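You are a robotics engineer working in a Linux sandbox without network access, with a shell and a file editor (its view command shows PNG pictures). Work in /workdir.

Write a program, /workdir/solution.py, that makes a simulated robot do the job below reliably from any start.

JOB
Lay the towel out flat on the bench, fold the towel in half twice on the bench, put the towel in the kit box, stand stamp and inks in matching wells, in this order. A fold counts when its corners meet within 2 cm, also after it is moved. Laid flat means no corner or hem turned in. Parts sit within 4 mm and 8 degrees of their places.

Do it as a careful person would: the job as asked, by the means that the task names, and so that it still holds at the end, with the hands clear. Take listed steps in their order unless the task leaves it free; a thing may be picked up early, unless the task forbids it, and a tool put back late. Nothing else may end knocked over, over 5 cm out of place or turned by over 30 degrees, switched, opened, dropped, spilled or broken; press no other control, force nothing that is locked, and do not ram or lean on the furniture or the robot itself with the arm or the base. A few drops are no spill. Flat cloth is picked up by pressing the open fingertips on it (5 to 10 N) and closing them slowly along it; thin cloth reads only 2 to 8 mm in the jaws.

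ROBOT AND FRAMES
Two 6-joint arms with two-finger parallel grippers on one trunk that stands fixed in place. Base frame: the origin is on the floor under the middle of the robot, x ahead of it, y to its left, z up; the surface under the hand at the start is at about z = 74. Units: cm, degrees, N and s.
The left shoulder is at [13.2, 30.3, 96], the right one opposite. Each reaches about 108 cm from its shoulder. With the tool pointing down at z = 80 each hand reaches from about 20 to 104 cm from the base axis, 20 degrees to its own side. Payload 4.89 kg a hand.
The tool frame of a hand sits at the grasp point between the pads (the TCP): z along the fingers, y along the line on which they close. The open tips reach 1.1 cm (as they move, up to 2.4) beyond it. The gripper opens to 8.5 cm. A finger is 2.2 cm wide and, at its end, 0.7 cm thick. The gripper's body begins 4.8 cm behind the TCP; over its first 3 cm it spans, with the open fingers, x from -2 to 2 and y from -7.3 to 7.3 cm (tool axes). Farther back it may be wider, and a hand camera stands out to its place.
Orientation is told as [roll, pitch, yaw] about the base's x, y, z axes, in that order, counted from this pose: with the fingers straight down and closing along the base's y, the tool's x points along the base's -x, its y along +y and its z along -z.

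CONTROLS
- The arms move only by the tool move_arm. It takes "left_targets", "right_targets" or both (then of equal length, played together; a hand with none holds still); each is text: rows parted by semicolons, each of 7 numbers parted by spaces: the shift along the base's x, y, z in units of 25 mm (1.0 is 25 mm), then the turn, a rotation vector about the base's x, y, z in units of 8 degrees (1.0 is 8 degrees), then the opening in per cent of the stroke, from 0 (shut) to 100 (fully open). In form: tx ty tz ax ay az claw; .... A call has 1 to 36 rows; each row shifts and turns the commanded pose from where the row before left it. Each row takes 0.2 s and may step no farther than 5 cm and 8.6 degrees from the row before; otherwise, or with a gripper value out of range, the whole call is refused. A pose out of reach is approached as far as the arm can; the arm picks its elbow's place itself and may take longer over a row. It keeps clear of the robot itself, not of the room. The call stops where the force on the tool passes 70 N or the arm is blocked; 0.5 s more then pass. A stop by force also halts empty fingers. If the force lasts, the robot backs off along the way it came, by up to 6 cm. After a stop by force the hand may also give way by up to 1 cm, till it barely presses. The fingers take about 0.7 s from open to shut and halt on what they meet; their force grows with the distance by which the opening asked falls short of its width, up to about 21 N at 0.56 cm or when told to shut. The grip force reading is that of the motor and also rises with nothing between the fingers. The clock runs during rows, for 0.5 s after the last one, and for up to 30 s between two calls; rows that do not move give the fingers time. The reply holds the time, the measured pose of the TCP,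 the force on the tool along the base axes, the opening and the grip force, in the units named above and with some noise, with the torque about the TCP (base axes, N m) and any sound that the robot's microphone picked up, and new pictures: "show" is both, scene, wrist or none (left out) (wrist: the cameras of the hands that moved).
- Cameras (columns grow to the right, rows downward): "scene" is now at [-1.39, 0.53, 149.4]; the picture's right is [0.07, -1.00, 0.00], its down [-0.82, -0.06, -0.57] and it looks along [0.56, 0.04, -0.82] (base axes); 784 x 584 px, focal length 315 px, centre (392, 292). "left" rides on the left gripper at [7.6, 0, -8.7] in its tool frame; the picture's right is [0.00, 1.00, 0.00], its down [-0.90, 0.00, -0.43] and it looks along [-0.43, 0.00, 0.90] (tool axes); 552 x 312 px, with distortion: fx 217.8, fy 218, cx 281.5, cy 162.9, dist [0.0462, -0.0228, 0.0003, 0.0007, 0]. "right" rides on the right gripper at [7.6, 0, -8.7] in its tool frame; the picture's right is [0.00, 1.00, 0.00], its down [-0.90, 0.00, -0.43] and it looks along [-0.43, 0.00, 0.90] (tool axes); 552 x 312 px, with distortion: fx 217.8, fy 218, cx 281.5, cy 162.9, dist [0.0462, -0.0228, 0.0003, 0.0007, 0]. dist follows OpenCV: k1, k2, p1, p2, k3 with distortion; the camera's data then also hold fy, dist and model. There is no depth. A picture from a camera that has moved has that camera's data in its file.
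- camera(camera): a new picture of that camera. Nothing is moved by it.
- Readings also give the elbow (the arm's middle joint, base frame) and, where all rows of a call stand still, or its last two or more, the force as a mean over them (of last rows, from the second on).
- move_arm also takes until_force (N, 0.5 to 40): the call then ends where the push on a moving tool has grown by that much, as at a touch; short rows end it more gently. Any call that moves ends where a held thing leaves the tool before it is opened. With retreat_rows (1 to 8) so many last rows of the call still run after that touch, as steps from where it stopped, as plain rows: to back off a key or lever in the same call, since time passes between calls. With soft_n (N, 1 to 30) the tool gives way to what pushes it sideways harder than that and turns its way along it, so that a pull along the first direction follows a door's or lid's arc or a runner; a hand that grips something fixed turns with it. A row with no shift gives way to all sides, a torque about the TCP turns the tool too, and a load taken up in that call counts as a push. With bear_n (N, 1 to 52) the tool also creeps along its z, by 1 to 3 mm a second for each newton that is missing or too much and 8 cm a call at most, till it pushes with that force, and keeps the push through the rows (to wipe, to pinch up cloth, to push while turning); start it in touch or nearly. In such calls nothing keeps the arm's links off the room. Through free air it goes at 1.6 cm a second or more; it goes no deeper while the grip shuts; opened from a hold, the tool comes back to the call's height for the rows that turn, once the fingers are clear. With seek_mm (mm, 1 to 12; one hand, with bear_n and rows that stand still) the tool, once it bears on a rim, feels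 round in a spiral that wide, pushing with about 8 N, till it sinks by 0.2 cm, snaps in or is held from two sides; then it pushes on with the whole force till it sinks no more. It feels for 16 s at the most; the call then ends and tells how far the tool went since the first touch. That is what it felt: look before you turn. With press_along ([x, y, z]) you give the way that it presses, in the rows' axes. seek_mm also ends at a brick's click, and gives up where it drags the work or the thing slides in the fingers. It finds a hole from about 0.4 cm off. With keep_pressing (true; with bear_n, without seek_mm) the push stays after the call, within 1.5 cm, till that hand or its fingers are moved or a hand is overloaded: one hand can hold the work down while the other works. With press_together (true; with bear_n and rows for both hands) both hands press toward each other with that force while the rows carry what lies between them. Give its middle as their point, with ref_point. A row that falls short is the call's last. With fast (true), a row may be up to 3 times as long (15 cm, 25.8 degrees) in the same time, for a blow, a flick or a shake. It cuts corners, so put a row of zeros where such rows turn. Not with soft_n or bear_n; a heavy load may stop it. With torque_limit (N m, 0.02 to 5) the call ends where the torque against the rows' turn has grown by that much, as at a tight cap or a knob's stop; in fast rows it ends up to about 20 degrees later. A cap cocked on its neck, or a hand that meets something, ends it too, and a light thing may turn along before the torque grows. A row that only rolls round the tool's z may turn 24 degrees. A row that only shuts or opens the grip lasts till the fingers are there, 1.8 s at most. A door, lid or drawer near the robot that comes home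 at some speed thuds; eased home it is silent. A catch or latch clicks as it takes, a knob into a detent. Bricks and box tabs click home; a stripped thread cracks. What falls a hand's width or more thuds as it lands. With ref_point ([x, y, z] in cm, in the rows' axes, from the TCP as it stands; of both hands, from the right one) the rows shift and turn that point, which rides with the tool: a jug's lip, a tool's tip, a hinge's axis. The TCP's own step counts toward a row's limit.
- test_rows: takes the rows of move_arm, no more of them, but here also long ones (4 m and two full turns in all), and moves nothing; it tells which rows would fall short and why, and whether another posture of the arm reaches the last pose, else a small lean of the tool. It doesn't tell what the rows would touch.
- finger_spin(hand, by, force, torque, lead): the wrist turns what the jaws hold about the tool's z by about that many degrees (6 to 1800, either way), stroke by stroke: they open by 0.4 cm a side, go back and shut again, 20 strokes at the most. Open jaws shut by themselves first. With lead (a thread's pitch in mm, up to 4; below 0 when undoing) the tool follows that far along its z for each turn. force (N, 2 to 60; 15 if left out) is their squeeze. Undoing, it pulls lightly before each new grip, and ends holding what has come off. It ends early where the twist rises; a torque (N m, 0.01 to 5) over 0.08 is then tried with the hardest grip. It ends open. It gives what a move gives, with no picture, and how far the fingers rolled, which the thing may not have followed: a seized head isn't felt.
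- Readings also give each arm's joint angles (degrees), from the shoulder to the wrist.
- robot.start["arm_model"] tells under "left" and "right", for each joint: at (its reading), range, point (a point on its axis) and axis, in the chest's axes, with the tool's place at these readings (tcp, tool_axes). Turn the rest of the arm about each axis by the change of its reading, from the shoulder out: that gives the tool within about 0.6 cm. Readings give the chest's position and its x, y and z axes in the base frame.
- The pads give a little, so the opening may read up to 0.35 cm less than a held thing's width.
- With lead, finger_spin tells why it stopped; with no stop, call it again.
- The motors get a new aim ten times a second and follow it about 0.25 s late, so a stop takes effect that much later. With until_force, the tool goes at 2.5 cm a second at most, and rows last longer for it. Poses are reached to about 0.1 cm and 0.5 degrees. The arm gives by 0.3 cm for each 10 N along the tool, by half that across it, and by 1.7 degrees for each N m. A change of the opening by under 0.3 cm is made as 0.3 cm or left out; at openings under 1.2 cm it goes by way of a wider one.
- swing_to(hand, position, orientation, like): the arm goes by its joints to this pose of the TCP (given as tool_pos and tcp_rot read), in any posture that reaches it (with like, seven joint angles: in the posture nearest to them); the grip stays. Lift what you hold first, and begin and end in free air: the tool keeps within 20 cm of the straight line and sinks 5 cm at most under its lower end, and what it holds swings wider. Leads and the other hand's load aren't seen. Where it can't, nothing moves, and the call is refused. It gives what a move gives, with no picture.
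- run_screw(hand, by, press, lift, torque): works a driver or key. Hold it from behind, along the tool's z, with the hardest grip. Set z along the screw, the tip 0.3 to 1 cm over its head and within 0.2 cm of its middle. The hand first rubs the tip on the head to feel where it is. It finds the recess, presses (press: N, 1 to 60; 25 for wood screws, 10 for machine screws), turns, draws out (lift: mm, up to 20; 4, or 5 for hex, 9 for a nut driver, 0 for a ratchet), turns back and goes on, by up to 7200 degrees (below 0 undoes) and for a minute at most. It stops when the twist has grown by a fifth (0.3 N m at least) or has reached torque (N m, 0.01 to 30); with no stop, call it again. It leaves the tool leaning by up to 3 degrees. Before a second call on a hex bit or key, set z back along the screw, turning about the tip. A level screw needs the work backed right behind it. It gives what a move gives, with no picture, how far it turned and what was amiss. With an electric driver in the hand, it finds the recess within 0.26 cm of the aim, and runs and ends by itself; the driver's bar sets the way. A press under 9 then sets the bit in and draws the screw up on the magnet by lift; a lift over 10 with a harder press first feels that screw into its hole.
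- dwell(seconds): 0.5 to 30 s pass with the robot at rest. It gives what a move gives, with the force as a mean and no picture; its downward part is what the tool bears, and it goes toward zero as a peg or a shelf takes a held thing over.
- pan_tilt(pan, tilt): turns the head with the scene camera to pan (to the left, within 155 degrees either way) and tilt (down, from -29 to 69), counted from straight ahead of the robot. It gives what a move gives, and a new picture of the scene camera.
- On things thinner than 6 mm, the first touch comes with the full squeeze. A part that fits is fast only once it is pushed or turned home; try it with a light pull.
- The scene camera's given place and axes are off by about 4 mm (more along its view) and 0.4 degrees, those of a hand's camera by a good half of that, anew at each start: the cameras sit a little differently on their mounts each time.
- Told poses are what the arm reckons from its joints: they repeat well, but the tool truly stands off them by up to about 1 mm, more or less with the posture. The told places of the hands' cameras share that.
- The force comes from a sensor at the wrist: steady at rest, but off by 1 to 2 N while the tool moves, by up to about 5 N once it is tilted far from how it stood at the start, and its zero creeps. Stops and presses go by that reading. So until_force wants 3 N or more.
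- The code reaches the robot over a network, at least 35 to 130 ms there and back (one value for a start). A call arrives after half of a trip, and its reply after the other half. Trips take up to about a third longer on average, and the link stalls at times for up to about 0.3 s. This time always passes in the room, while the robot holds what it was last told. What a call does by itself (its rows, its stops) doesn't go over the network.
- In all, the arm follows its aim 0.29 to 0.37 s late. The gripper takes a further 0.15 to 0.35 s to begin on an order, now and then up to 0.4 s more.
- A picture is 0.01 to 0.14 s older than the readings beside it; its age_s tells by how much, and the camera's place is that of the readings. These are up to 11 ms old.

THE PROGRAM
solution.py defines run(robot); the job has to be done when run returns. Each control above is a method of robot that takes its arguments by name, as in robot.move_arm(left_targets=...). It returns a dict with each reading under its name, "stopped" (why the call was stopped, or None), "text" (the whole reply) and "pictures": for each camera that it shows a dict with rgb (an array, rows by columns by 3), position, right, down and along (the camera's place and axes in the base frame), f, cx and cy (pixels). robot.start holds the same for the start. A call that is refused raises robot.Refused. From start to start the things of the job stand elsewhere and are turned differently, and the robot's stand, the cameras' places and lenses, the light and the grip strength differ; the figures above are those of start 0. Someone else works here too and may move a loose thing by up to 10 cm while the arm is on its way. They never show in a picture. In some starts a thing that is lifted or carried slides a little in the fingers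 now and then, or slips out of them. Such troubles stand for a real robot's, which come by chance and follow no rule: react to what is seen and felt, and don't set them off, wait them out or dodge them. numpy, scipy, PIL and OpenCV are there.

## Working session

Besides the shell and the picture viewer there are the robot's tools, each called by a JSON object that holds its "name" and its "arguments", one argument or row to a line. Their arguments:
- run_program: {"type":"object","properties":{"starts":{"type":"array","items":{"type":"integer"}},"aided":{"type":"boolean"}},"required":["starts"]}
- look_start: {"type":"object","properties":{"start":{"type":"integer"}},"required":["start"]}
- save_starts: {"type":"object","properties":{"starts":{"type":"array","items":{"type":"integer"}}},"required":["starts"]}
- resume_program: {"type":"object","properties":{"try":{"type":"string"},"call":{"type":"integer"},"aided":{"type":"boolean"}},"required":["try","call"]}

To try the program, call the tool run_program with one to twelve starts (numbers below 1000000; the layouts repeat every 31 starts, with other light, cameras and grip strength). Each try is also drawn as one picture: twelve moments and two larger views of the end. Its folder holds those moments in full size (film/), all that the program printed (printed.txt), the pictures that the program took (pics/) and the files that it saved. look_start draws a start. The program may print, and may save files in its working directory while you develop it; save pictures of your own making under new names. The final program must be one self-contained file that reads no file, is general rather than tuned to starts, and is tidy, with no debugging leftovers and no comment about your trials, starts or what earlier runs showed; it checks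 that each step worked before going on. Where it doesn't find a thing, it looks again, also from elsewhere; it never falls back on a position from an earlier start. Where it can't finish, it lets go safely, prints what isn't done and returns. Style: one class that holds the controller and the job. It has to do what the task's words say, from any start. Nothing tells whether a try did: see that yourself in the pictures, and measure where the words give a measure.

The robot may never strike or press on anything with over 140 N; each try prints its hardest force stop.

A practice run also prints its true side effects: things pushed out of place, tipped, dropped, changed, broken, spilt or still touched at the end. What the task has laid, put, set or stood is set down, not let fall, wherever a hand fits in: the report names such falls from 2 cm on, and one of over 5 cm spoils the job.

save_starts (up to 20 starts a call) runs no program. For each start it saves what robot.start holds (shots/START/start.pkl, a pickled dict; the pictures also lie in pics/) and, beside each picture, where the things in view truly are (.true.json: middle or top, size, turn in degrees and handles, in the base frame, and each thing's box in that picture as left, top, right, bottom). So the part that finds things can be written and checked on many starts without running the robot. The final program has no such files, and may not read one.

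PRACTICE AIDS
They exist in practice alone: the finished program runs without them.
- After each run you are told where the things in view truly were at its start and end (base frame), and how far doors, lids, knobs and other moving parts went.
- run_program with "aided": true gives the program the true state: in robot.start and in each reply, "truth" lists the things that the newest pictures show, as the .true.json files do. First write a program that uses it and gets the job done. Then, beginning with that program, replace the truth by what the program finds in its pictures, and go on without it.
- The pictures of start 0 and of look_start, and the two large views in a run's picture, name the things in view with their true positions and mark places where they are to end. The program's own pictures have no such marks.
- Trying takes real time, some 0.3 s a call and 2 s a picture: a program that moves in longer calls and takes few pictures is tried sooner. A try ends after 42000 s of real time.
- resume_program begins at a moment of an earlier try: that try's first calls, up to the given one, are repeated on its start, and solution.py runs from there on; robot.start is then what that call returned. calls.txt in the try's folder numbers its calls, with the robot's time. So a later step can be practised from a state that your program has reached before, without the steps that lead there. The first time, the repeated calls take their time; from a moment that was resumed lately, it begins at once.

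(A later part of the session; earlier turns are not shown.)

```bash
cd /workdir && cat src/30_survey.py && cat dev/harness.py && cat tmp/fake.py
```

```text
    # ------------------------------------------------------------------ the bench

    def survey(self):
        self.bench = self.map_room()
        self.towel_near = self.bench.towel
        self.find_kit(self.bench.kit)
        self.mark_obstacles()
        self.site = self.choose_site()

    def map_room(self):
        """Map the bench with all cameras, from more places until it shows the towel and the kit."""
        pictures = {camera: [self.picture(camera)] for camera in (*HANDS, "scene")}
        for ahead, spread, pan in ((60.0, 0.0, 25.0), (66.0, 12.0, -25.0), (52.0, -8.0, 50.0)):
            places = {hand: (ahead, self.robot.start[hand + "_tool_pos"][1] + 6) for hand in HANDS}
            places["left"] += np.array([0, spread])
            self.travel({hand: self.at(places[hand], BENCH_Z + 42, -70 * SIDE[hand])
                         for hand in HANDS}, opening=STROKE)
            reply = self.call("pan_tilt", pan=pan, tilt=48.0)
            pictures["scene"].append(self.prepared("scene", reply["pictures"]["scene"]))
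            for hand in HANDS:
                pictures[hand].append(self.picture(hand))
                self.calibrate(hand, pictures[hand])
            bench = self.map_bench(sum(pictures.values(), []))
            if bench.towel is not None and bench.kit is not None:
                return bench
        raise RuntimeError("the towel or the kit is nowhere to be seen")

    def map_bench(self, pictures):
        """Join pictures into a top view: the bench top, the towel, the kit and other things."""
        grid = self.grid(ROOM, 0.5, BENCH_Z)
        seen, cold, vivid, inked = (np.zeros(grid.points.shape[:2]) for _ in range(4))
        for picture in pictures:
            rgb, valid = self.sample(picture, grid.points)
            rgb = cv2.GaussianBlur(rgb, (0, 0), 0.7)
            warmth = self.warmth(rgb)
            seen += valid
            cold += valid & (warmth < WOOD_WARMTH - 0.18)
            vivid += valid & (warmth > WOOD_WARMTH + 0.35)
            inked += valid & (np.maximum(self.ink_strength(rgb, "red"),
                                         self.ink_strength(rgb, "green")) > 0)
        wooden = self.largest(self.tidied((seen > 0) & (cold <= 0.25 * seen), 7))
        edges = self.edges_of(grid, wooden)
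        inside = np.min([grid.points[..., 0] - ROOM[0] - 5,
                         *(edge - grid.points[..., :2] @ way for way, edge in edges)], axis=0)
        heap = self.largest(self.tidied((inside > 1.5) & (cold > 0.6 * seen), 2))
        kit = (inked > 0) & (inside > 1.5)
        return SimpleNamespace(
            grid=grid, inside=inside, back=edges[0][0], depth=edges[0][1],
            clutter=self.tidied((vivid > 0.5 * seen) & (inside > 1.5), 2),
            towel=grid.points[heap][:, :2].mean(axis=0) if heap.sum() > 250 else None,
            kit=np.median(grid.points[kit][:, :2], axis=0) if kit.sum() > 40 else None)

    def edges_of(self, grid, wooden):
        """Outward way and distance of each edge of the wooden top, the far one first."""
        if not wooden.any():
            raise RuntimeError("the bench is nowhere to be seen")
        points = grid.points[..., :2]
        rim = points[wooden & ~ndimage.binary_erosion(wooden)]
        rim = rim[(rim[:, 0] < ROOM[1] - 2) & (rim[:, 1] > ROOM[2] + 2)]

        def crowding(angle):
            counts = [np.bincount((rim @ self.toward(angle + turn) + 300).astype(int))
                      for turn in (0, 90)]
            return sum((count ** 2).sum() for count in counts)

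        angle, edges = max(np.arange(-45, 45, 0.5), key=crowding), []
        for turn in (0, 90, 180, 270):
            way = self.toward(angle + turn)
            counts, bins = np.histogram(points[wooden] @ way, np.arange(-200.25, 200, 0.5))
            counts = ndimage.uniform_filter1d(counts.astype(float), 3)
            edge = bins[1:][counts > 0.3 * np.percentile(counts[counts > 1], 75)].max()
            edges.append((way, edge + 1.2 * min(way[0], 0)))
        return edges

    def round_things(self, picture, grid, ink, radius, hollow):
        """Middles of an ink's rings (hollow) or caps that a picture shows on a level plane."""
        rgb, valid = self.sample(picture, grid.points)
        strength = cv2.GaussianBlur(self.ink_strength(rgb, ink), (0, 0), 0.08 / grid.cell)
        mask = ((strength > 0) & valid).astype(np.float32)
        reach = int((radius + 0.7) / grid.cell)
        distance = grid.cell * np.hypot(*np.mgrid[-reach:reach + 1, -reach:reach + 1])
        filled = (distance < radius - 0.1) & (distance > (radius - 0.55) * hollow - 0.01)
        around = (distance > radius + 0.25) & (distance < radius + 0.7)
        core = distance < 1.3
        kernel = filled / filled.sum() - 0.6 * around / around.sum() - hollow * core / core.sum()
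        match = cv2.filter2D(mask, -1, kernel.astype(np.float32), borderType=cv2.BORDER_CONSTANT)
        match = cv2.GaussianBlur(match, (0, 0), 0.1 / grid.cell)
        best = np.unravel_index(match.argmax(), match.shape)
        return grid.points[best][:2] if match[best] > (0.45 if hollow else 0.62) else None

    def box_in(self, picture, near):
        """The kit box, placed by its rings or the pots in them; None unless three show."""
        low, high = (self.grid_around(near, 28, 0.1, z) for z in (WELL_Z, TRAY_Z + POT_HEIGHT - 0.4))
        rings = {rank: self.round_things(picture, high, ink, CAP_RADIUS, False) if ink in self.done
                 else self.round_things(picture, low, ink, RING_RADIUS, True)
                 for rank, ink in enumerate(INKS)}
        rings = {rank: ring for rank, ring in rings.items() if ring is not None}
        if len(rings) < 3:
            return None
        slope, first = np.polyfit(list(rings), list(rings.values()), 1)
        if (abs(np.linalg.norm(slope) - WELL_PITCH) > 0.3
                or any(self.gap(first + rank * slope, ring) > 0.4 for rank, ring in rings.items())):
            return None
        along = -self.unit(slope)
        across = self.leftward(along)
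        middle = first + 1.5 * slope
        wells = {ink: middle + (1.5 - rank) * WELL_PITCH * along for rank, ink in enumerate(INKS)}
        wells["stamp"] = wells["red"] + STAMP_PITCH * along
        centre = wells["yellow"] + 0.2 * along + 10.9 * across
        return SimpleNamespace(along=along, across=across, wells=wells, centre=centre,
                               bay=centre + 3.3 * across)

    def views_over(self, near):
        """Pictures of the bench round a point, by the right hand from one place after another."""
        for aside, distance, yaw in (((0, 0), 40, 90), ((0, -10), 50, 90), ((-6, 4), 46, 45),
                                     ((6, 10), 54, 90)):
            self.travel({"right": self.viewpoint("right", near + aside, distance, [yaw])})
            yield self.picture("right")

    def find_kit(self, near):
        """Place the box and the pots; the stamp is first looked for amid the pots."""
        for picture in self.views_over(near):
            self.box = self.box or self.box_in(picture, near)
            grid = self.grid_around(near, 32, 0.1, TRAY_Z + POT_HEIGHT)
            for ink in INKS:
                cap = self.round_things(picture, grid, ink, CAP_RADIUS, False)
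                if cap is not None:
                    self.parts.setdefault(ink, cap)
            if self.box and len(self.parts) == len(INKS):
                self.parts["stamp"] = np.median(list(self.parts.values()), axis=0)
                return
        raise RuntimeError("the kit box or a pot was not found")

    def find_box(self):
        near = self.box.wells["yellow"]
        for picture in self.views_over(near):
            box = self.box_in(picture, near)
            if box:
                self.box = box
                return
        raise RuntimeError("the kit box was not found")

    def depth_in_box(self, points):
        axes = np.column_stack([self.box.along, self.box.across])
        return BOX_HALF - np.abs((points[..., :2] - self.box.centre) @ axes).max(axis=-1)

    def depth_in_bay(self, points):
        axes = np.column_stack([self.box.along, self.box.across])
        return (BAY_HALVES - np.abs((points[..., :2] - self.box.bay) @ axes)).min(axis=-1)

    def mark_obstacles(self):
        """Add to the map how far each cell is from the box, the tray and other things."""
        points = self.bench.grid.points[..., :2]
        taken = self.bench.clutter | (self.depth_in_box(points) > 0)
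        pots = np.array(list(self.parts.values()))
        axes = np.linalg.svd(pots - pots.mean(axis=0))[2].T
        taken |= ((points @ axes > (pots @ axes).min(axis=0) - [2.8, 3.5])
                  & (points @ axes < (pots @ axes).max(axis=0) + [2.8, 3.5])).all(axis=2)
        self.bench.clear = self.bench.grid.cell * (ndimage.distance_transform_edt(~taken)
                                                   - ndimage.distance_transform_edt(taken))

    def clearance(self, points):
        return self.read(self.bench.grid, self.bench.clear, points)

    def on_bench(self, points):
        return self.read(self.bench.grid, self.bench.inside, points)

    def elbow_room(self, points):
        """How far a point on the bench is from other things, or from slipping off its edge."""
        return np.minimum(self.clearance(points), self.on_bench(points) + 1.2)

    def footing(self, points):
        """The least room round these points, if they are all on the bench or all in the bay."""
        return max(self.elbow_room(points).min(), self.depth_in_bay(points).min())

    def choose_site(self):
        """The free part of the bench where both hands get at the spread towel best."""
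        centres = self.bench.grid.points[::2, ::2, :2].reshape(-1, 2)
        centres = centres[np.minimum(self.clearance(centres), self.on_bench(centres)) > 16]
        if not len(centres):
            raise RuntimeError("there is no room to spread the towel")
        best = None
        for angle in range(-45, 46, 5):
            ahead, left = self.toward(angle), self.toward(angle + 90)
            outline = centres[:, None] + RIM * [TOWEL_LONG, TOWEL_SHORT] @ [left, ahead]
            margins = [self.clearance(outline).min(axis=1) - 1.5,
                       self.on_bench(outline).min(axis=1) - 3.5,
                       self.bench.depth - (outline @ self.bench.back).max(axis=1) - 7.0]
            for hand in HANDS:
                side = centres + SIDE[hand] * (TOWEL_LONG / 2 - 1) * left
                near, far = (side + way * (TOWEL_SHORT / 2 - 1) * ahead for way in (-1, 1))
                x, y = (near - self.arms[hand].base[:2]).T
                margins += [self.clearance(near) - 4.0, 31 + 29 * SIDE[hand] * np.arctan2(y, x)]
                margins += [0.6 * (103.0 - np.linalg.norm(corner - self.arms[hand].base[:2], axis=1))
                            for corner in (near, far)]
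            score = -np.exp(-0.6 * np.array(margins)).sum(axis=0) - 1e-4 * abs(angle)
            if best is None or score.max() > best.score:
                best = SimpleNamespace(score=score.max(), centre=centres[score.argmax()],
                                       ahead=ahead, left=left, angle=float(angle))
        return best

    def on_site(self, ahead, left):
        return self.site.centre + ahead * self.site.ahead + left * self.site.left


import builtins, pickle, time, sys, traceback
np.set_printoptions(precision=1, suppress=True, linewidth=200)
def log(*a):
    with open('log.txt','a') as f: builtins.print(*a,file=f)
def r1(v): return np.round(np.asarray(v,float),1).tolist()
class Dev(KitJob):
    def __init__(self, robot):
        super().__init__(robot); self.n=0; self.truth={}; self.t0=time.time(); self.note(robot.start,'start')
    def note(self,r,control):
        for t in r.get('truth') or []: self.truth[t['name']+('_top' if 'top' in t else '')]=t
        with open('states.pkl','ab') as f: pickle.dump((self.n,control,{k:v for k,v in self.state.items() if k not in('pictures','truth')},dict(self.truth),dict(self.mount_error)),f)
    limit=1000
    def call(self, control, **kw):
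        if self.state['time']-self.robot.start['time']>self.limit: raise TimeoutError('late')
        names=[f.name for f in traceback.extract_stack()[:-1] if f.name not in('call','send','move','go','run','<module>','<dictcomp>','<listcomp>','picture','wrapper') and hasattr(self,f.name)]
        try: r=super().call(control,**kw)
        except self.robot.Refused as e:
            log('REFUSED',control,'/'.join(names),str(e)[:200]); raise
        self.n+=1; self.note(r,control); s=self.state
        hands=[h for h in HANDS if h+'_targets' in kw]
        log(f"{self.n} t{s['time']:.0f} r{time.time()-self.t0:.0f}",'/'.join(names[-3:]),kw.get('camera',''),*[f"{h[0]}{r1(self.pose(h))} F{r1(s[h+'_force'])} w{s[h+'_grip_width']}".replace(', ',',') for h in hands],(r.get('stopped') or '')[:90] if hands else '')
        if 'seek_mm' in kw: log('   ',[l for l in r['text'].split('\n') if 'touch' in l or 'felt' in l or 'drag' in l])
        if getattr(self,'watch',None) and hands: t=self.truth[self.watch]; log('      ',t['centre'],t['yaw'],t['tilt'],self.truth['kit box']['centre'],self.truth['kit box']['yaw'],np.round(self.pose('right'),2).tolist(),s['right_torque'])
        return r
    def tw(self,tag=''):
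        t=self.truth.get('towel')
        if t: log('   TOWEL',tag,str(t['own_corners']).replace(', ',','),t['lies_open'],t['top_z'])
    def keep(self,name,obj):
        pickle.dump(obj,open(name+'.pkl','wb'))
def guarded(f):
    def run(robot):
        j=Dev(robot)
        try: f(j)
        except Exception: log(traceback.format_exc()); print('EXC',traceback.format_exc().split(chr(10))[-2][-90:])
    return run
def traced(name):
    f=getattr(KitJob,name)
    def wrapper(self,*a,**k):
        self.keep('ctx%03d'%self.n,{x:v for x,v in vars(self).items() if x in('bench','box','parts','site','towel_near','mount_error','done','laid','wood_seen')}) if name in('find_towel',) else None
        n0=self.n
        try: r=f(self,*a,**k)
        except RuntimeError as e: log('>>',name,'FAILED at',self.n,str(e)[:90]); raise
        if name in('find_towel','scan'):
            b=self.box_round(r); t=self.truth.get('towel',{})
            if b and t and r.area>1400:
                K=np.array(t['own_corners']); W=self.unit(np.roll(b.corners,-1,0)-b.corners); o=[]
                for i,c in enumerate(b.corners):
                    k=K[np.linalg.norm(K[:,:2]-c,axis=1).argmin()]; o.append(r1([(k[:2]-c)@W[i],-(k[:2]-c)@W[i-1],k[2]-74.1,b.missing[i]]))
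                log('>> CORN',name,self.n,str(o).replace(' ',''))
            log('>> SEEN',self.n,'area',round(r.area/16.27),'true',t.get('lies_open'),*([b.sides,b.missing,round(b.stray,1)] if b else []),'Z',*([np.array(t['own_corners'])[:,2]-74.1,np.linalg.norm(np.diff(np.array(t['own_corners']+t['own_corners'][:1])[:,:2],axis=0),axis=1)] if t else []))
            self.draw(r,f'v{self.n:03d}')
        elif name=='pinch':
            K=np.array(self.truth['towel']['own_corners']) if 'towel' in self.truth else np.zeros((1,3)); out=[]
            for h,g in a[0].items():
                d=K-self.pose(h)[:3]; i=np.linalg.norm(d,axis=1).argmin()
                out+=[h[0],'w',self.width(h),'c%d'%i,np.array([d[i,:2]@g.out,d[i,:2]@self.leftward(g.out),d[i,2]]),'lean',round(np.hypot(*g.pose[4:6])),'sl',round(getattr(g,'slant',0)),'sw',round(self.wrap(self.heading(g.out)-self.heading(getattr(g,'tip',g).out)))]
            log('>> pinch',self.n,*out)
        elif name in('release','put_down'): self.tw()
        if name=='iron_at': log('>> SCOOP',n0,self.n,*[f"{h[0]} {r1(f.flaw.point)} {round(self.heading(f.out))} {f.flaw.size:.1f}".replace(', ',',') for h,f in a[0].items()],'passes',None)
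        if name=='spread': log('>> spread',self.n,'side',a[0]['left'].tip.hem.side,'way',a[0]['left'].tip.hem.way)
        if name=='tauten': log('>> span',round(r,1))
        if name in('trail','put_down','slide'): log('>>',name,'done',self.n)
        return r
    setattr(Dev,name,wrapper)
for name in('find_towel','pinch','release','spread','draw_out','trail','put_down','slide','iron_at','scan','tauten'): traced(name)
def _sil(self,pictures,*a):
    self.last=pictures; return KitJob.silhouette(self,pictures,*a)
def _draw(self,shape,name):
    g=self.grid_around(shape.centre,36,0.2,74.25); W=0; I=0
    for p in self.last:
        rgb,v=self.sample(p,g.points); ray=g.points-p.position; w=(v*(ray[...,2]**2/(ray**2).sum(2))**16)[...,None]; W=W+w; I=I+w*rgb
    im=np.clip(I/(W+1e-30),0,255).astype(np.uint8)[::-1,::-1,::-1].copy()
    px=lambda p:tuple(int(round(v)) for v in (len(im)-1-(np.asarray(p)[:2]-g.origin)/g.cell)[::-1])
    for p,c in zip(shape.outline[::4],shape.cut[::4]): cv2.circle(im,px(p),0,(0,0,255) if c else (0,255,0))
    for t in self.tips_of(shape):
        if t.angle<140: cv2.putText(im,str(round(t.angle)),px(t.point+3*t.out+[-1,2]),0,.35,(0,0,160))
    for i,c in enumerate(self.truth.get('towel',{}).get('own_corners',[])): cv2.circle(im,px(c),3,(255,0,255))
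    cv2.putText(im,name,(3,12),0,.45,(0,0,0)); cv2.imwrite(name+'.png',im)
Dev.silhouette=_sil; Dev.draw=_draw
def resumed(f):
    """for resume_program: finds the earlier try by its start state and restores the job's memory"""
    def run(robot):
        import zlib,base64
        saved=pickle.loads(zlib.decompress(base64.b64decode(SAVED)))
        key=min(saved,key=lambda k:abs(saved[k][0]['time']-robot.start['time'])*0.05+np.linalg.norm(np.subtract(saved[k][0]['left_tool_pos'],robot.start['left_tool_pos']))+np.linalg.norm(np.subtract(saved[k][0]['right_tool_pos'],robot.start['right_tool_pos'])))
        st,ctx=saved[key]
        robot.start.setdefault('arm_model',st['arm_model'])
        for k,v in st.items(): robot.start.setdefault(k,v)
        j=Dev(robot); vars(j).update(ctx); j.key=key; log('>> resumed',key)
        j.bench.grid=j.grid(ROOM,0.5,BENCH_Z); j.bench.inside=np.minimum(np.float32(j.bench.inside),j.bench.grid.points[...,0]-20); j.bench.clear=np.float32(j.bench.clear)
        for h in HANDS:
            if j.width(h)<1: j.opening[h]=0.0
        try: f(j)
        except Exception: log(traceback.format_exc()); print('EXC',traceback.format_exc().split(chr(10))[-2][-90:])
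    return run
def gaps(j,tag):
    if 'towel' not in j.truth: return
    K=np.array(j.truth['towel']['own_corners']); d=lambda a,b:round(float(np.linalg.norm(K[a]-K[b])),1)
    A=np.array([[*j.site.ahead,0],[*j.site.left,0],[0,0,1]]); low=K[:,2].argmin()
    log('>> GAP',tag,j.n,'03/12',d(0,3),d(1,2),*(['01/23',d(0,1),d(2,3),'02/13',d(0,2),d(1,3),str(r1((K-[*K[low,:2],74.1])@A.T)).replace(' ','')] if d(0,1)<25 else [r1(A@(K[0]-K[3])),r1(A@(K[1]-K[2]))]),'top',round(j.truth['towel']['top_z']-74,1))
# smoke test of the motion code with a kinematic stand-in for the robot
import sys; sys.path.insert(0,'dev')
from off import *
def shp(j,c,u,L,W):
    v=j.leftward(u); K=[c+a*L/2*u+b*W/2*v for a,b in((1,1),(-1,1),(-1,-1),(1,-1))]
    o=j.evened(np.vstack([np.linspace(K[i],K[(i+1)%4],200)[:-1] for i in range(4)])); g=j.grid_around(c,40,1,74)
    return SimpleNamespace(outline=o,centre=c,area=L*W,cut=np.zeros(len(o),bool),pictures=[],grid=g,weave=np.ones((80,80),complex))
def fake(s):
    j=job(s); j.T=0; j.low=99; j.W=0.19; j.least={2:.2,4:.25}; j.bites2=(3.4,); j.bites4=(4.,)
    def call(control,**k):
        n=0; R={h:np.array([r.split() for r in k[h+'_targets'].split(';')],float) for h in HANDS if h+'_targets' in k}
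        for h,r in R.items():
            assert len(r)<=36 and np.linalg.norm(r[:,:3],axis=1).max()<=(6 if 'fast' in k else 2) and np.linalg.norm(r[:,3:6],axis=1).max()<=8.6/8,(len(r),r); n=len(r)
        for i in range(n):
            for h,r in R.items():
                j.state[h+'_tool_pos']=j.state[h+'_tool_pos']+2.5*r[i,:3]*(0.7 if 'until_force' in k else 1)
                j.state[h+'_tcp_rot']=(Rotation.from_rotvec(8*r[i,3:6],degrees=True)*Rotation.from_euler('xyz',j.state[h+'_tcp_rot'],degrees=True)).as_euler('xyz',degrees=True)
                j.state[h+'_grip_width']=max(r[i,6]*.085,j.W if 'bear_n' in k and r[0,6]>0 or j.width(h)==j.W else 0)
            rb=j.room_between({h:j.pose(h) for h in HANDS})
            if rb<min(j.low-3,0.5): import traceback; print([f.name for f in traceback.extract_stack()][-7:-2],round(rb,1),j.pose("left"),j.pose("right"))
            j.low=min(j.low,rb)
        j.T+=n*.2+.5; j.state['stopped']=None; return {'stopped':None}
    j.call=call; j.picture=lambda c:None; j.find_box=lambda:None
    j.silhouette=lambda *a:j.shape
    j.towel_near=j.site.centre; j.park(*HANDS)
    return j
if __name__=='__main__':
  import time
  for s in map(int,sys.argv[1:]):
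    j=fake(s); j.shape=shp(j,j.on_site(0,0),j.site.left,47.3,34.4); o=[]
    j.spread(j.best_pair(j.shape))
    fl=list(j.flaws_of(j.shape))
    for f in fl: f.size=2.
    o.append(''.join(str(sum(bool(list(j.ironing_stands(h,f))) for h in HANDS)) for f in fl))
    j.iron(fl[::3]); j.sight=lambda c,p:c.point; t=time.time()
    j.fold_lengthwise(j.shape); j.shape=shp(j,j.towel_near,j.site.left,47.3,17.2)
    te,re=j.take_end,j.release_end; P=lambda:o.append(str([j.pose(h)[[0,1,3,4,5]].round().astype(int).tolist() for h in HANDS]).replace(' ',''))
    j.take_end=lambda h:(te(h),P())[0]; j.release_end=lambda b:(P(),re(b))
    try:
        j.W=.6; h=j.fold_crosswise(2); j.shape=shp(j,j.towel_near,j.site.left,23.6,17.2); j.box_towel(h,2)
    except RuntimeError as e: o.append(str(e)[4:9])
    print(s,'R'*j.real,j.site.centre,j.site.angle,round(j.T),round(time.time()-t),round(j.low,1),*o,flush=True)
```

```bash
cd /workdir && sed -n 1,165p src/20_see.py
```

```text
    # ------------------------------------------------------------------ cameras

    def picture(self, camera):
        return self.prepared(camera, self.call("camera", camera=camera)["pictures"][camera])

    def prepared(self, camera, raw):
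        """A picture with its corrected camera, and a mask of the pixels that aren't robot."""
        axes = np.array([raw["right"], raw["down"], raw["along"]], float)
        picture = SimpleNamespace(
            rgb=self.balanced(raw["rgb"], self.wood_seen[camera]), axes=axes,
            position=np.asarray(raw["position"]) + self.mount_error[camera] @ axes,
            focal=np.array([raw["f"], raw.get("fy", raw["f"])]),
            centre=np.array([raw["cx"], raw["cy"]]) - 0.5, dist=raw.get("dist", np.zeros(5)))
        picture.clear = np.ones(picture.rgb.shape[:2], np.uint8)
        ball = self.unit([point for point in np.ndindex(3, 3, 3) if point != (1, 1, 1)]
                         - np.ones(3))
        for hand in HANDS:
            if hand == camera:
                solids = self.own_fingers(hand)
            else:
                solids = [sphere[:3] + 1.25 * sphere[3] * ball
                          for sphere in self.body(hand, self.pose(hand), self.width(hand))]
            for solid in solids:
                pixels = self.project(picture, solid)
                pixels = pixels[np.isfinite(pixels).all(axis=1)].astype(np.int32)
                if len(pixels) > 2:
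                    cv2.fillConvexPoly(picture.clear, cv2.convexHull(pixels), 0)
        return picture

    def balanced(self, rgb, earlier):
        """The picture with its colour cast taken out, so that wood always looks alike.

        `earlier` collects how the wood looked to this camera, to tell it from the walls.
        """
        rgb = np.array(rgb, np.float32)
        red, green, blue = np.moveaxis(rgb, -1, 0)
        unclipped = green * np.minimum((green + 4) / (blue + 4), 1.2)
        red += np.clip((red - 240) / 12, 0, 1) * np.maximum(unclipped - red, 0)
        some = rgb[::3, ::3].reshape(-1, 3)
        warmth = self.warmth(some)
        least = max(self.warmth(np.median(earlier, axis=0)) - 0.13, 0.16) if earlier else 0.16
        wood = some[(warmth > least) & (warmth < 0.62) & (some[:, 1] > 70)]
        if len(wood) > 600:
            earlier.append(160 * np.median(wood / wood[:, 1:2], axis=0))
        return rgb * np.float32(160 * WOOD / earlier[-1]) if earlier else rgb

    def own_fingers(self, hand):
        """Corner points of convex solids that cover a hand's fingers, for its own camera."""
        pose, half = self.pose(hand), self.width(hand) / 2
        short = self.shortening(2 * half)
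        pad = [(half - 0.25, short - 0.25), (half + 1.2, short - 0.25),
               (half - 0.25, short + 4), (half + 2.0, short + 4)]
        link = [(half - 0.8, short + 3.5), (3.0 + 1.28 * half, short + 4.5 - 0.3 * half), (half + 4.2, 9), (-0.1, 9)]
        return [pose[:3] + self.turn_of(pose).apply([(x, sign * y, z) for y, z in outline
                                                     for x in (-depth, depth)])
                for sign in (-1, 1) for outline, depth in ((pad, 1.3), (link, 2.1))]

    @staticmethod
    def project(picture, points):
        """Pixels of base-frame points; NaN for those far outside the view."""
        local = (np.asarray(points, float) - picture.position) @ picture.axes.T
        depth = np.where(local[..., 2] > 0.5, local[..., 2], np.nan)
        x, y = local[..., 0] / depth, local[..., 1] / depth
        k1, k2, p1, p2, k3 = picture.dist
        r = np.minimum(x * x + y * y, 2.6)
        gain = 1 + r * (k1 + r * (k2 + r * k3))
        bent = np.stack([x * gain + 2 * p1 * x * y + p2 * (r + 2 * x * x),
                         y * gain + 2 * p2 * x * y + p1 * (r + 2 * y * y)], axis=-1)
        return picture.centre + picture.focal * np.clip(bent, -30, 30)

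    def sample(self, picture, points):
        """The colours that a picture shows at a 2-D array of points, and which it really sees."""
        pixels = np.nan_to_num(self.project(picture, points), nan=-9.0).astype(np.float32)
        rgb = cv2.remap(picture.rgb, pixels, None, cv2.INTER_LINEAR, borderMode=cv2.BORDER_REPLICATE)
        return rgb, cv2.remap(picture.clear, pixels, None, cv2.INTER_NEAREST) > 0

    @staticmethod
    def grid(bounds, cell, z):
        """A level raster of points: rows run along x and columns along y."""
        x, y = np.mgrid[bounds[0]:bounds[1]:cell, bounds[2]:bounds[3]:cell]
        return SimpleNamespace(origin=np.array([bounds[0], bounds[2]]), cell=cell,
                               points=np.dstack([x, y, np.full_like(x, z)]))

    def grid_around(self, point, half, cell, z):
        return self.grid((point[0] - half, point[0] + half, point[1] - half, point[1] + half),
                         cell, z)

    @staticmethod
    def read(grid, layer, points):
        """Values of a raster at base-frame points."""
        index = (np.asarray(points)[..., :2] - grid.origin) / grid.cell
        values = ndimage.map_coordinates(layer, index.reshape(-1, 2).T, order=1, mode="nearest")
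        return values.reshape(index.shape[:-1])

    @staticmethod
    def warmth(rgb):
        """Red over blue, in logs: high on wood, near zero on the towel, below it on stripes."""
        return np.log((rgb[..., 0] + 4.0) / (rgb[..., 2] + 4.0))

    @staticmethod
    def ink_strength(rgb, ink):
        """How strongly each pixel shows an ink's colour; above zero counts as that colour."""
        red, green, blue = np.moveaxis(np.log(rgb + 12.0), -1, 0)
        return {"red": np.minimum(red - green - 0.36, 1.5 * (red - green) - (red - blue) - 0.05),
                "yellow": np.minimum(2 * green - blue - red - 0.18, red - green + 0.12),
                "green": np.minimum(green - red - 0.09, 3 * (green - blue) - 0.15),
                "blue": np.minimum(blue - red - 0.25, 3 * (blue - green) - 0.3)}[ink]

    @staticmethod
    def disc(radius):
        return cv2.getStructuringElement(cv2.MORPH_ELLIPSE, (2 * radius + 1, 2 * radius + 1))

    def tidied(self, mask, opened, closed=0):
        mask = cv2.morphologyEx(mask.astype(np.uint8), cv2.MORPH_CLOSE, self.disc(closed))
        return cv2.morphologyEx(mask, cv2.MORPH_OPEN, self.disc(opened)) > 0

    @staticmethod
    def largest(mask, weight=None):
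        labels, count = ndimage.label(mask)
        if not count:
            return np.zeros(mask.shape, bool)
        sizes = ndimage.sum(mask if weight is None else weight, labels, range(1, count + 1))
        return labels == 1 + np.argmax(sizes)

    def fingertip_pixels(self, picture):
        """Middle column, spacing and top row of the wide-open fingertips; None if unclear."""
        found = []
        for sign in (-1, 1):
            column, row = (picture.centre + [76 * sign, 38]).astype(int)
            patch = picture.rgb[row - 25:row + 40, column - 30:column + 30]
            shade = cv2.GaussianBlur(1.6 * patch[..., 0] - patch[..., 2], (0, 0), 0.7)
            shade = cv2.resize(shade, None, fx=4, fy=4, interpolation=cv2.INTER_CUBIC)
            dark = self.largest(self.tidied(shade < np.percentile(shade, [10, 70]).mean(), 4))
            x, y, wide, _ = cv2.boundingRect(dark.astype(np.uint8))
            found.append((column - 30.5 + (x + wide * (sign < 0)) / 4, row - 25.5 + y / 4, y))
        (u0, v0, top0), (u1, v1, top1) = found
        if abs(v0 - v1) > 1.6 or abs(u1 - u0 - 151) > 12 or min(top0, top1) < 8:
            return None
        return (u0 + u1) / 2, u1 - u0, (v0 + v1) / 2

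    def calibrate(self, hand, pictures):
        """Find how a hand's camera sits on its mount from where it sees its own fingertips."""
        seen = [tips for tips in map(self.fingertip_pixels, pictures) if tips]
        if not seen:
            return
        column, spacing, row = np.median(seen, axis=0)
        focal, centre = pictures[0].focal, pictures[0].centre
        depth = STROKE * focal[0] / spacing
        self.mount_error[hand] = np.array([(centre[0] - column) / focal[0] * depth,
                                           1.76 - (row - centre[1]) / focal[1] * (depth - 0.6),
                                           12.25 - depth])

    def viewpoint(self, hand, target, distance, yaws):
        """The most upright pose whose camera has the target in view, clear of the fingers."""
        outward = self.unit(target[:2] - self.arms[hand].base[:2])
        for lean in range(0, 75, 3):
            for yaw in yaws:
                pose = self.at(target, 0.0, yaw, lean * outward)
                sight, mount = self.turn_of(pose).apply([[0.15, 0, -0.99], CAMERA_MOUNT])
                pose[:3] = np.append(target[:2], BENCH_Z) - distance * sight - mount
                pose[2] = max(pose[2], BENCH_Z + 9)
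                if self.comfortable(hand, pose):
                    return pose
        return pose
```

```bash
cd /workdir && awk '/def edge_grip/,/^$/' tmp/src_044/60_fold.py; awk '/def take_edge/,/^$/' tmp/src_044/60_fold.py; grep -h "CREASE_BITES =" tmp/src_038/00_head.py; cat dev/ed.py; awk '/^def job/,/^def replay/' dev/off.py
```

```text
    def edge_grip(self, hand, point, out, bite, thickness):
        """A grip on an edge of the folded towel; or None."""
        pose = self.stance(hand, point - (bite - 0.8) / 2 * out, out, bite + 0.8,
                           self.roll_over(thickness, bite + 0.8))
        if pose is None:
            return None
        return SimpleNamespace(hand=hand, pose=pose, out=out, bite=bite, thickness=thickness,
                               anchor=point - bite * out)

    def take_edge(self, grip, least):
        """Pinch an edge.  If the jaws hold less than this, smooth it out again and give False."""
        self.pinch({grip.hand: grip}, grip.thickness)
        if self.width(grip.hand) > least:
            return True
        self.lift([grip.hand], -3.5, step=0.4, ease=1, until_force=3.5)
        self.stroke({grip.hand: grip.out}, 7.0, 4, (0, 8, 5))
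        self.lift([grip.hand], 9)
        return False

CREASE_BITES = (4.2, 5.0, 3.4)
def sub(f,a,b):
    f='/workdir/src/'+f if '/' not in f else f
    s=open(f).read(); assert s.count(a)==1,(f,a,s.count(a)); open(f,'w').write(s.replace(a,b))
def method(f,name,new):
    import re
    f='/workdir/src/'+f; s=open(f).read()
    m=re.search(r'(    @staticmethod\n)?    def '+name+r'\(.*?\n(?=\n    (def |@|# ---)|\n*\Z)',s,re.S); assert m,name
    rest=s[m.end():]
    open(f,'w').write(s[:m.start()]+(new.strip('\n')+'\n'+rest if new else rest[1:]))
def job(s):
    st=pickle.load(open('/workdir/shots/%d/start.pkl'%s,'rb'))
    j=KitJob(SimpleNamespace(start=st)); b=np.array(LAY[s])+[.3,0]
    g=j.grid(ROOM,.5,74); P=g.points[...,:2]
    j.bench=SimpleNamespace(grid=g,back=np.array([1.,0]),depth=b[0]+41.5,inside=np.min([41.5,79]-abs(P-b),axis=2),clutter=np.linalg.norm(P-b-[-5.3,-58],axis=2)<14)
    c=b+[-23.5,5]; j.box=SimpleNamespace(along=np.array([1.,0]),across=np.array([0,1.]),centre=c,bay=c+[0,3.3])
    j.parts={n:b+[-21+d,-18] for n,d in zip(INKS+('stamp',),(-12,-6,6,12,0))}
    j.mark_obstacles()
    import glob
    cs=[c for c in sorted(glob.glob('/workdir/runs/0[3-9]*_start%d/ctx00*.pkl'%s))]
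    cs=[c for c in cs if hasattr(pickle.load(open(c,'rb'))['bench'],'depth')] if len(cs)<4 else cs
    if cs:
        d=pickle.load(open(cs[-1],'rb')); j.bench,j.box,j.parts=d['bench'],d['box'],d['parts']
    j.real=bool(cs); j.site=j.choose_site(); return j
import glob,json
from t5 import recs
_R={}
def replay(run,n,j=None):
```

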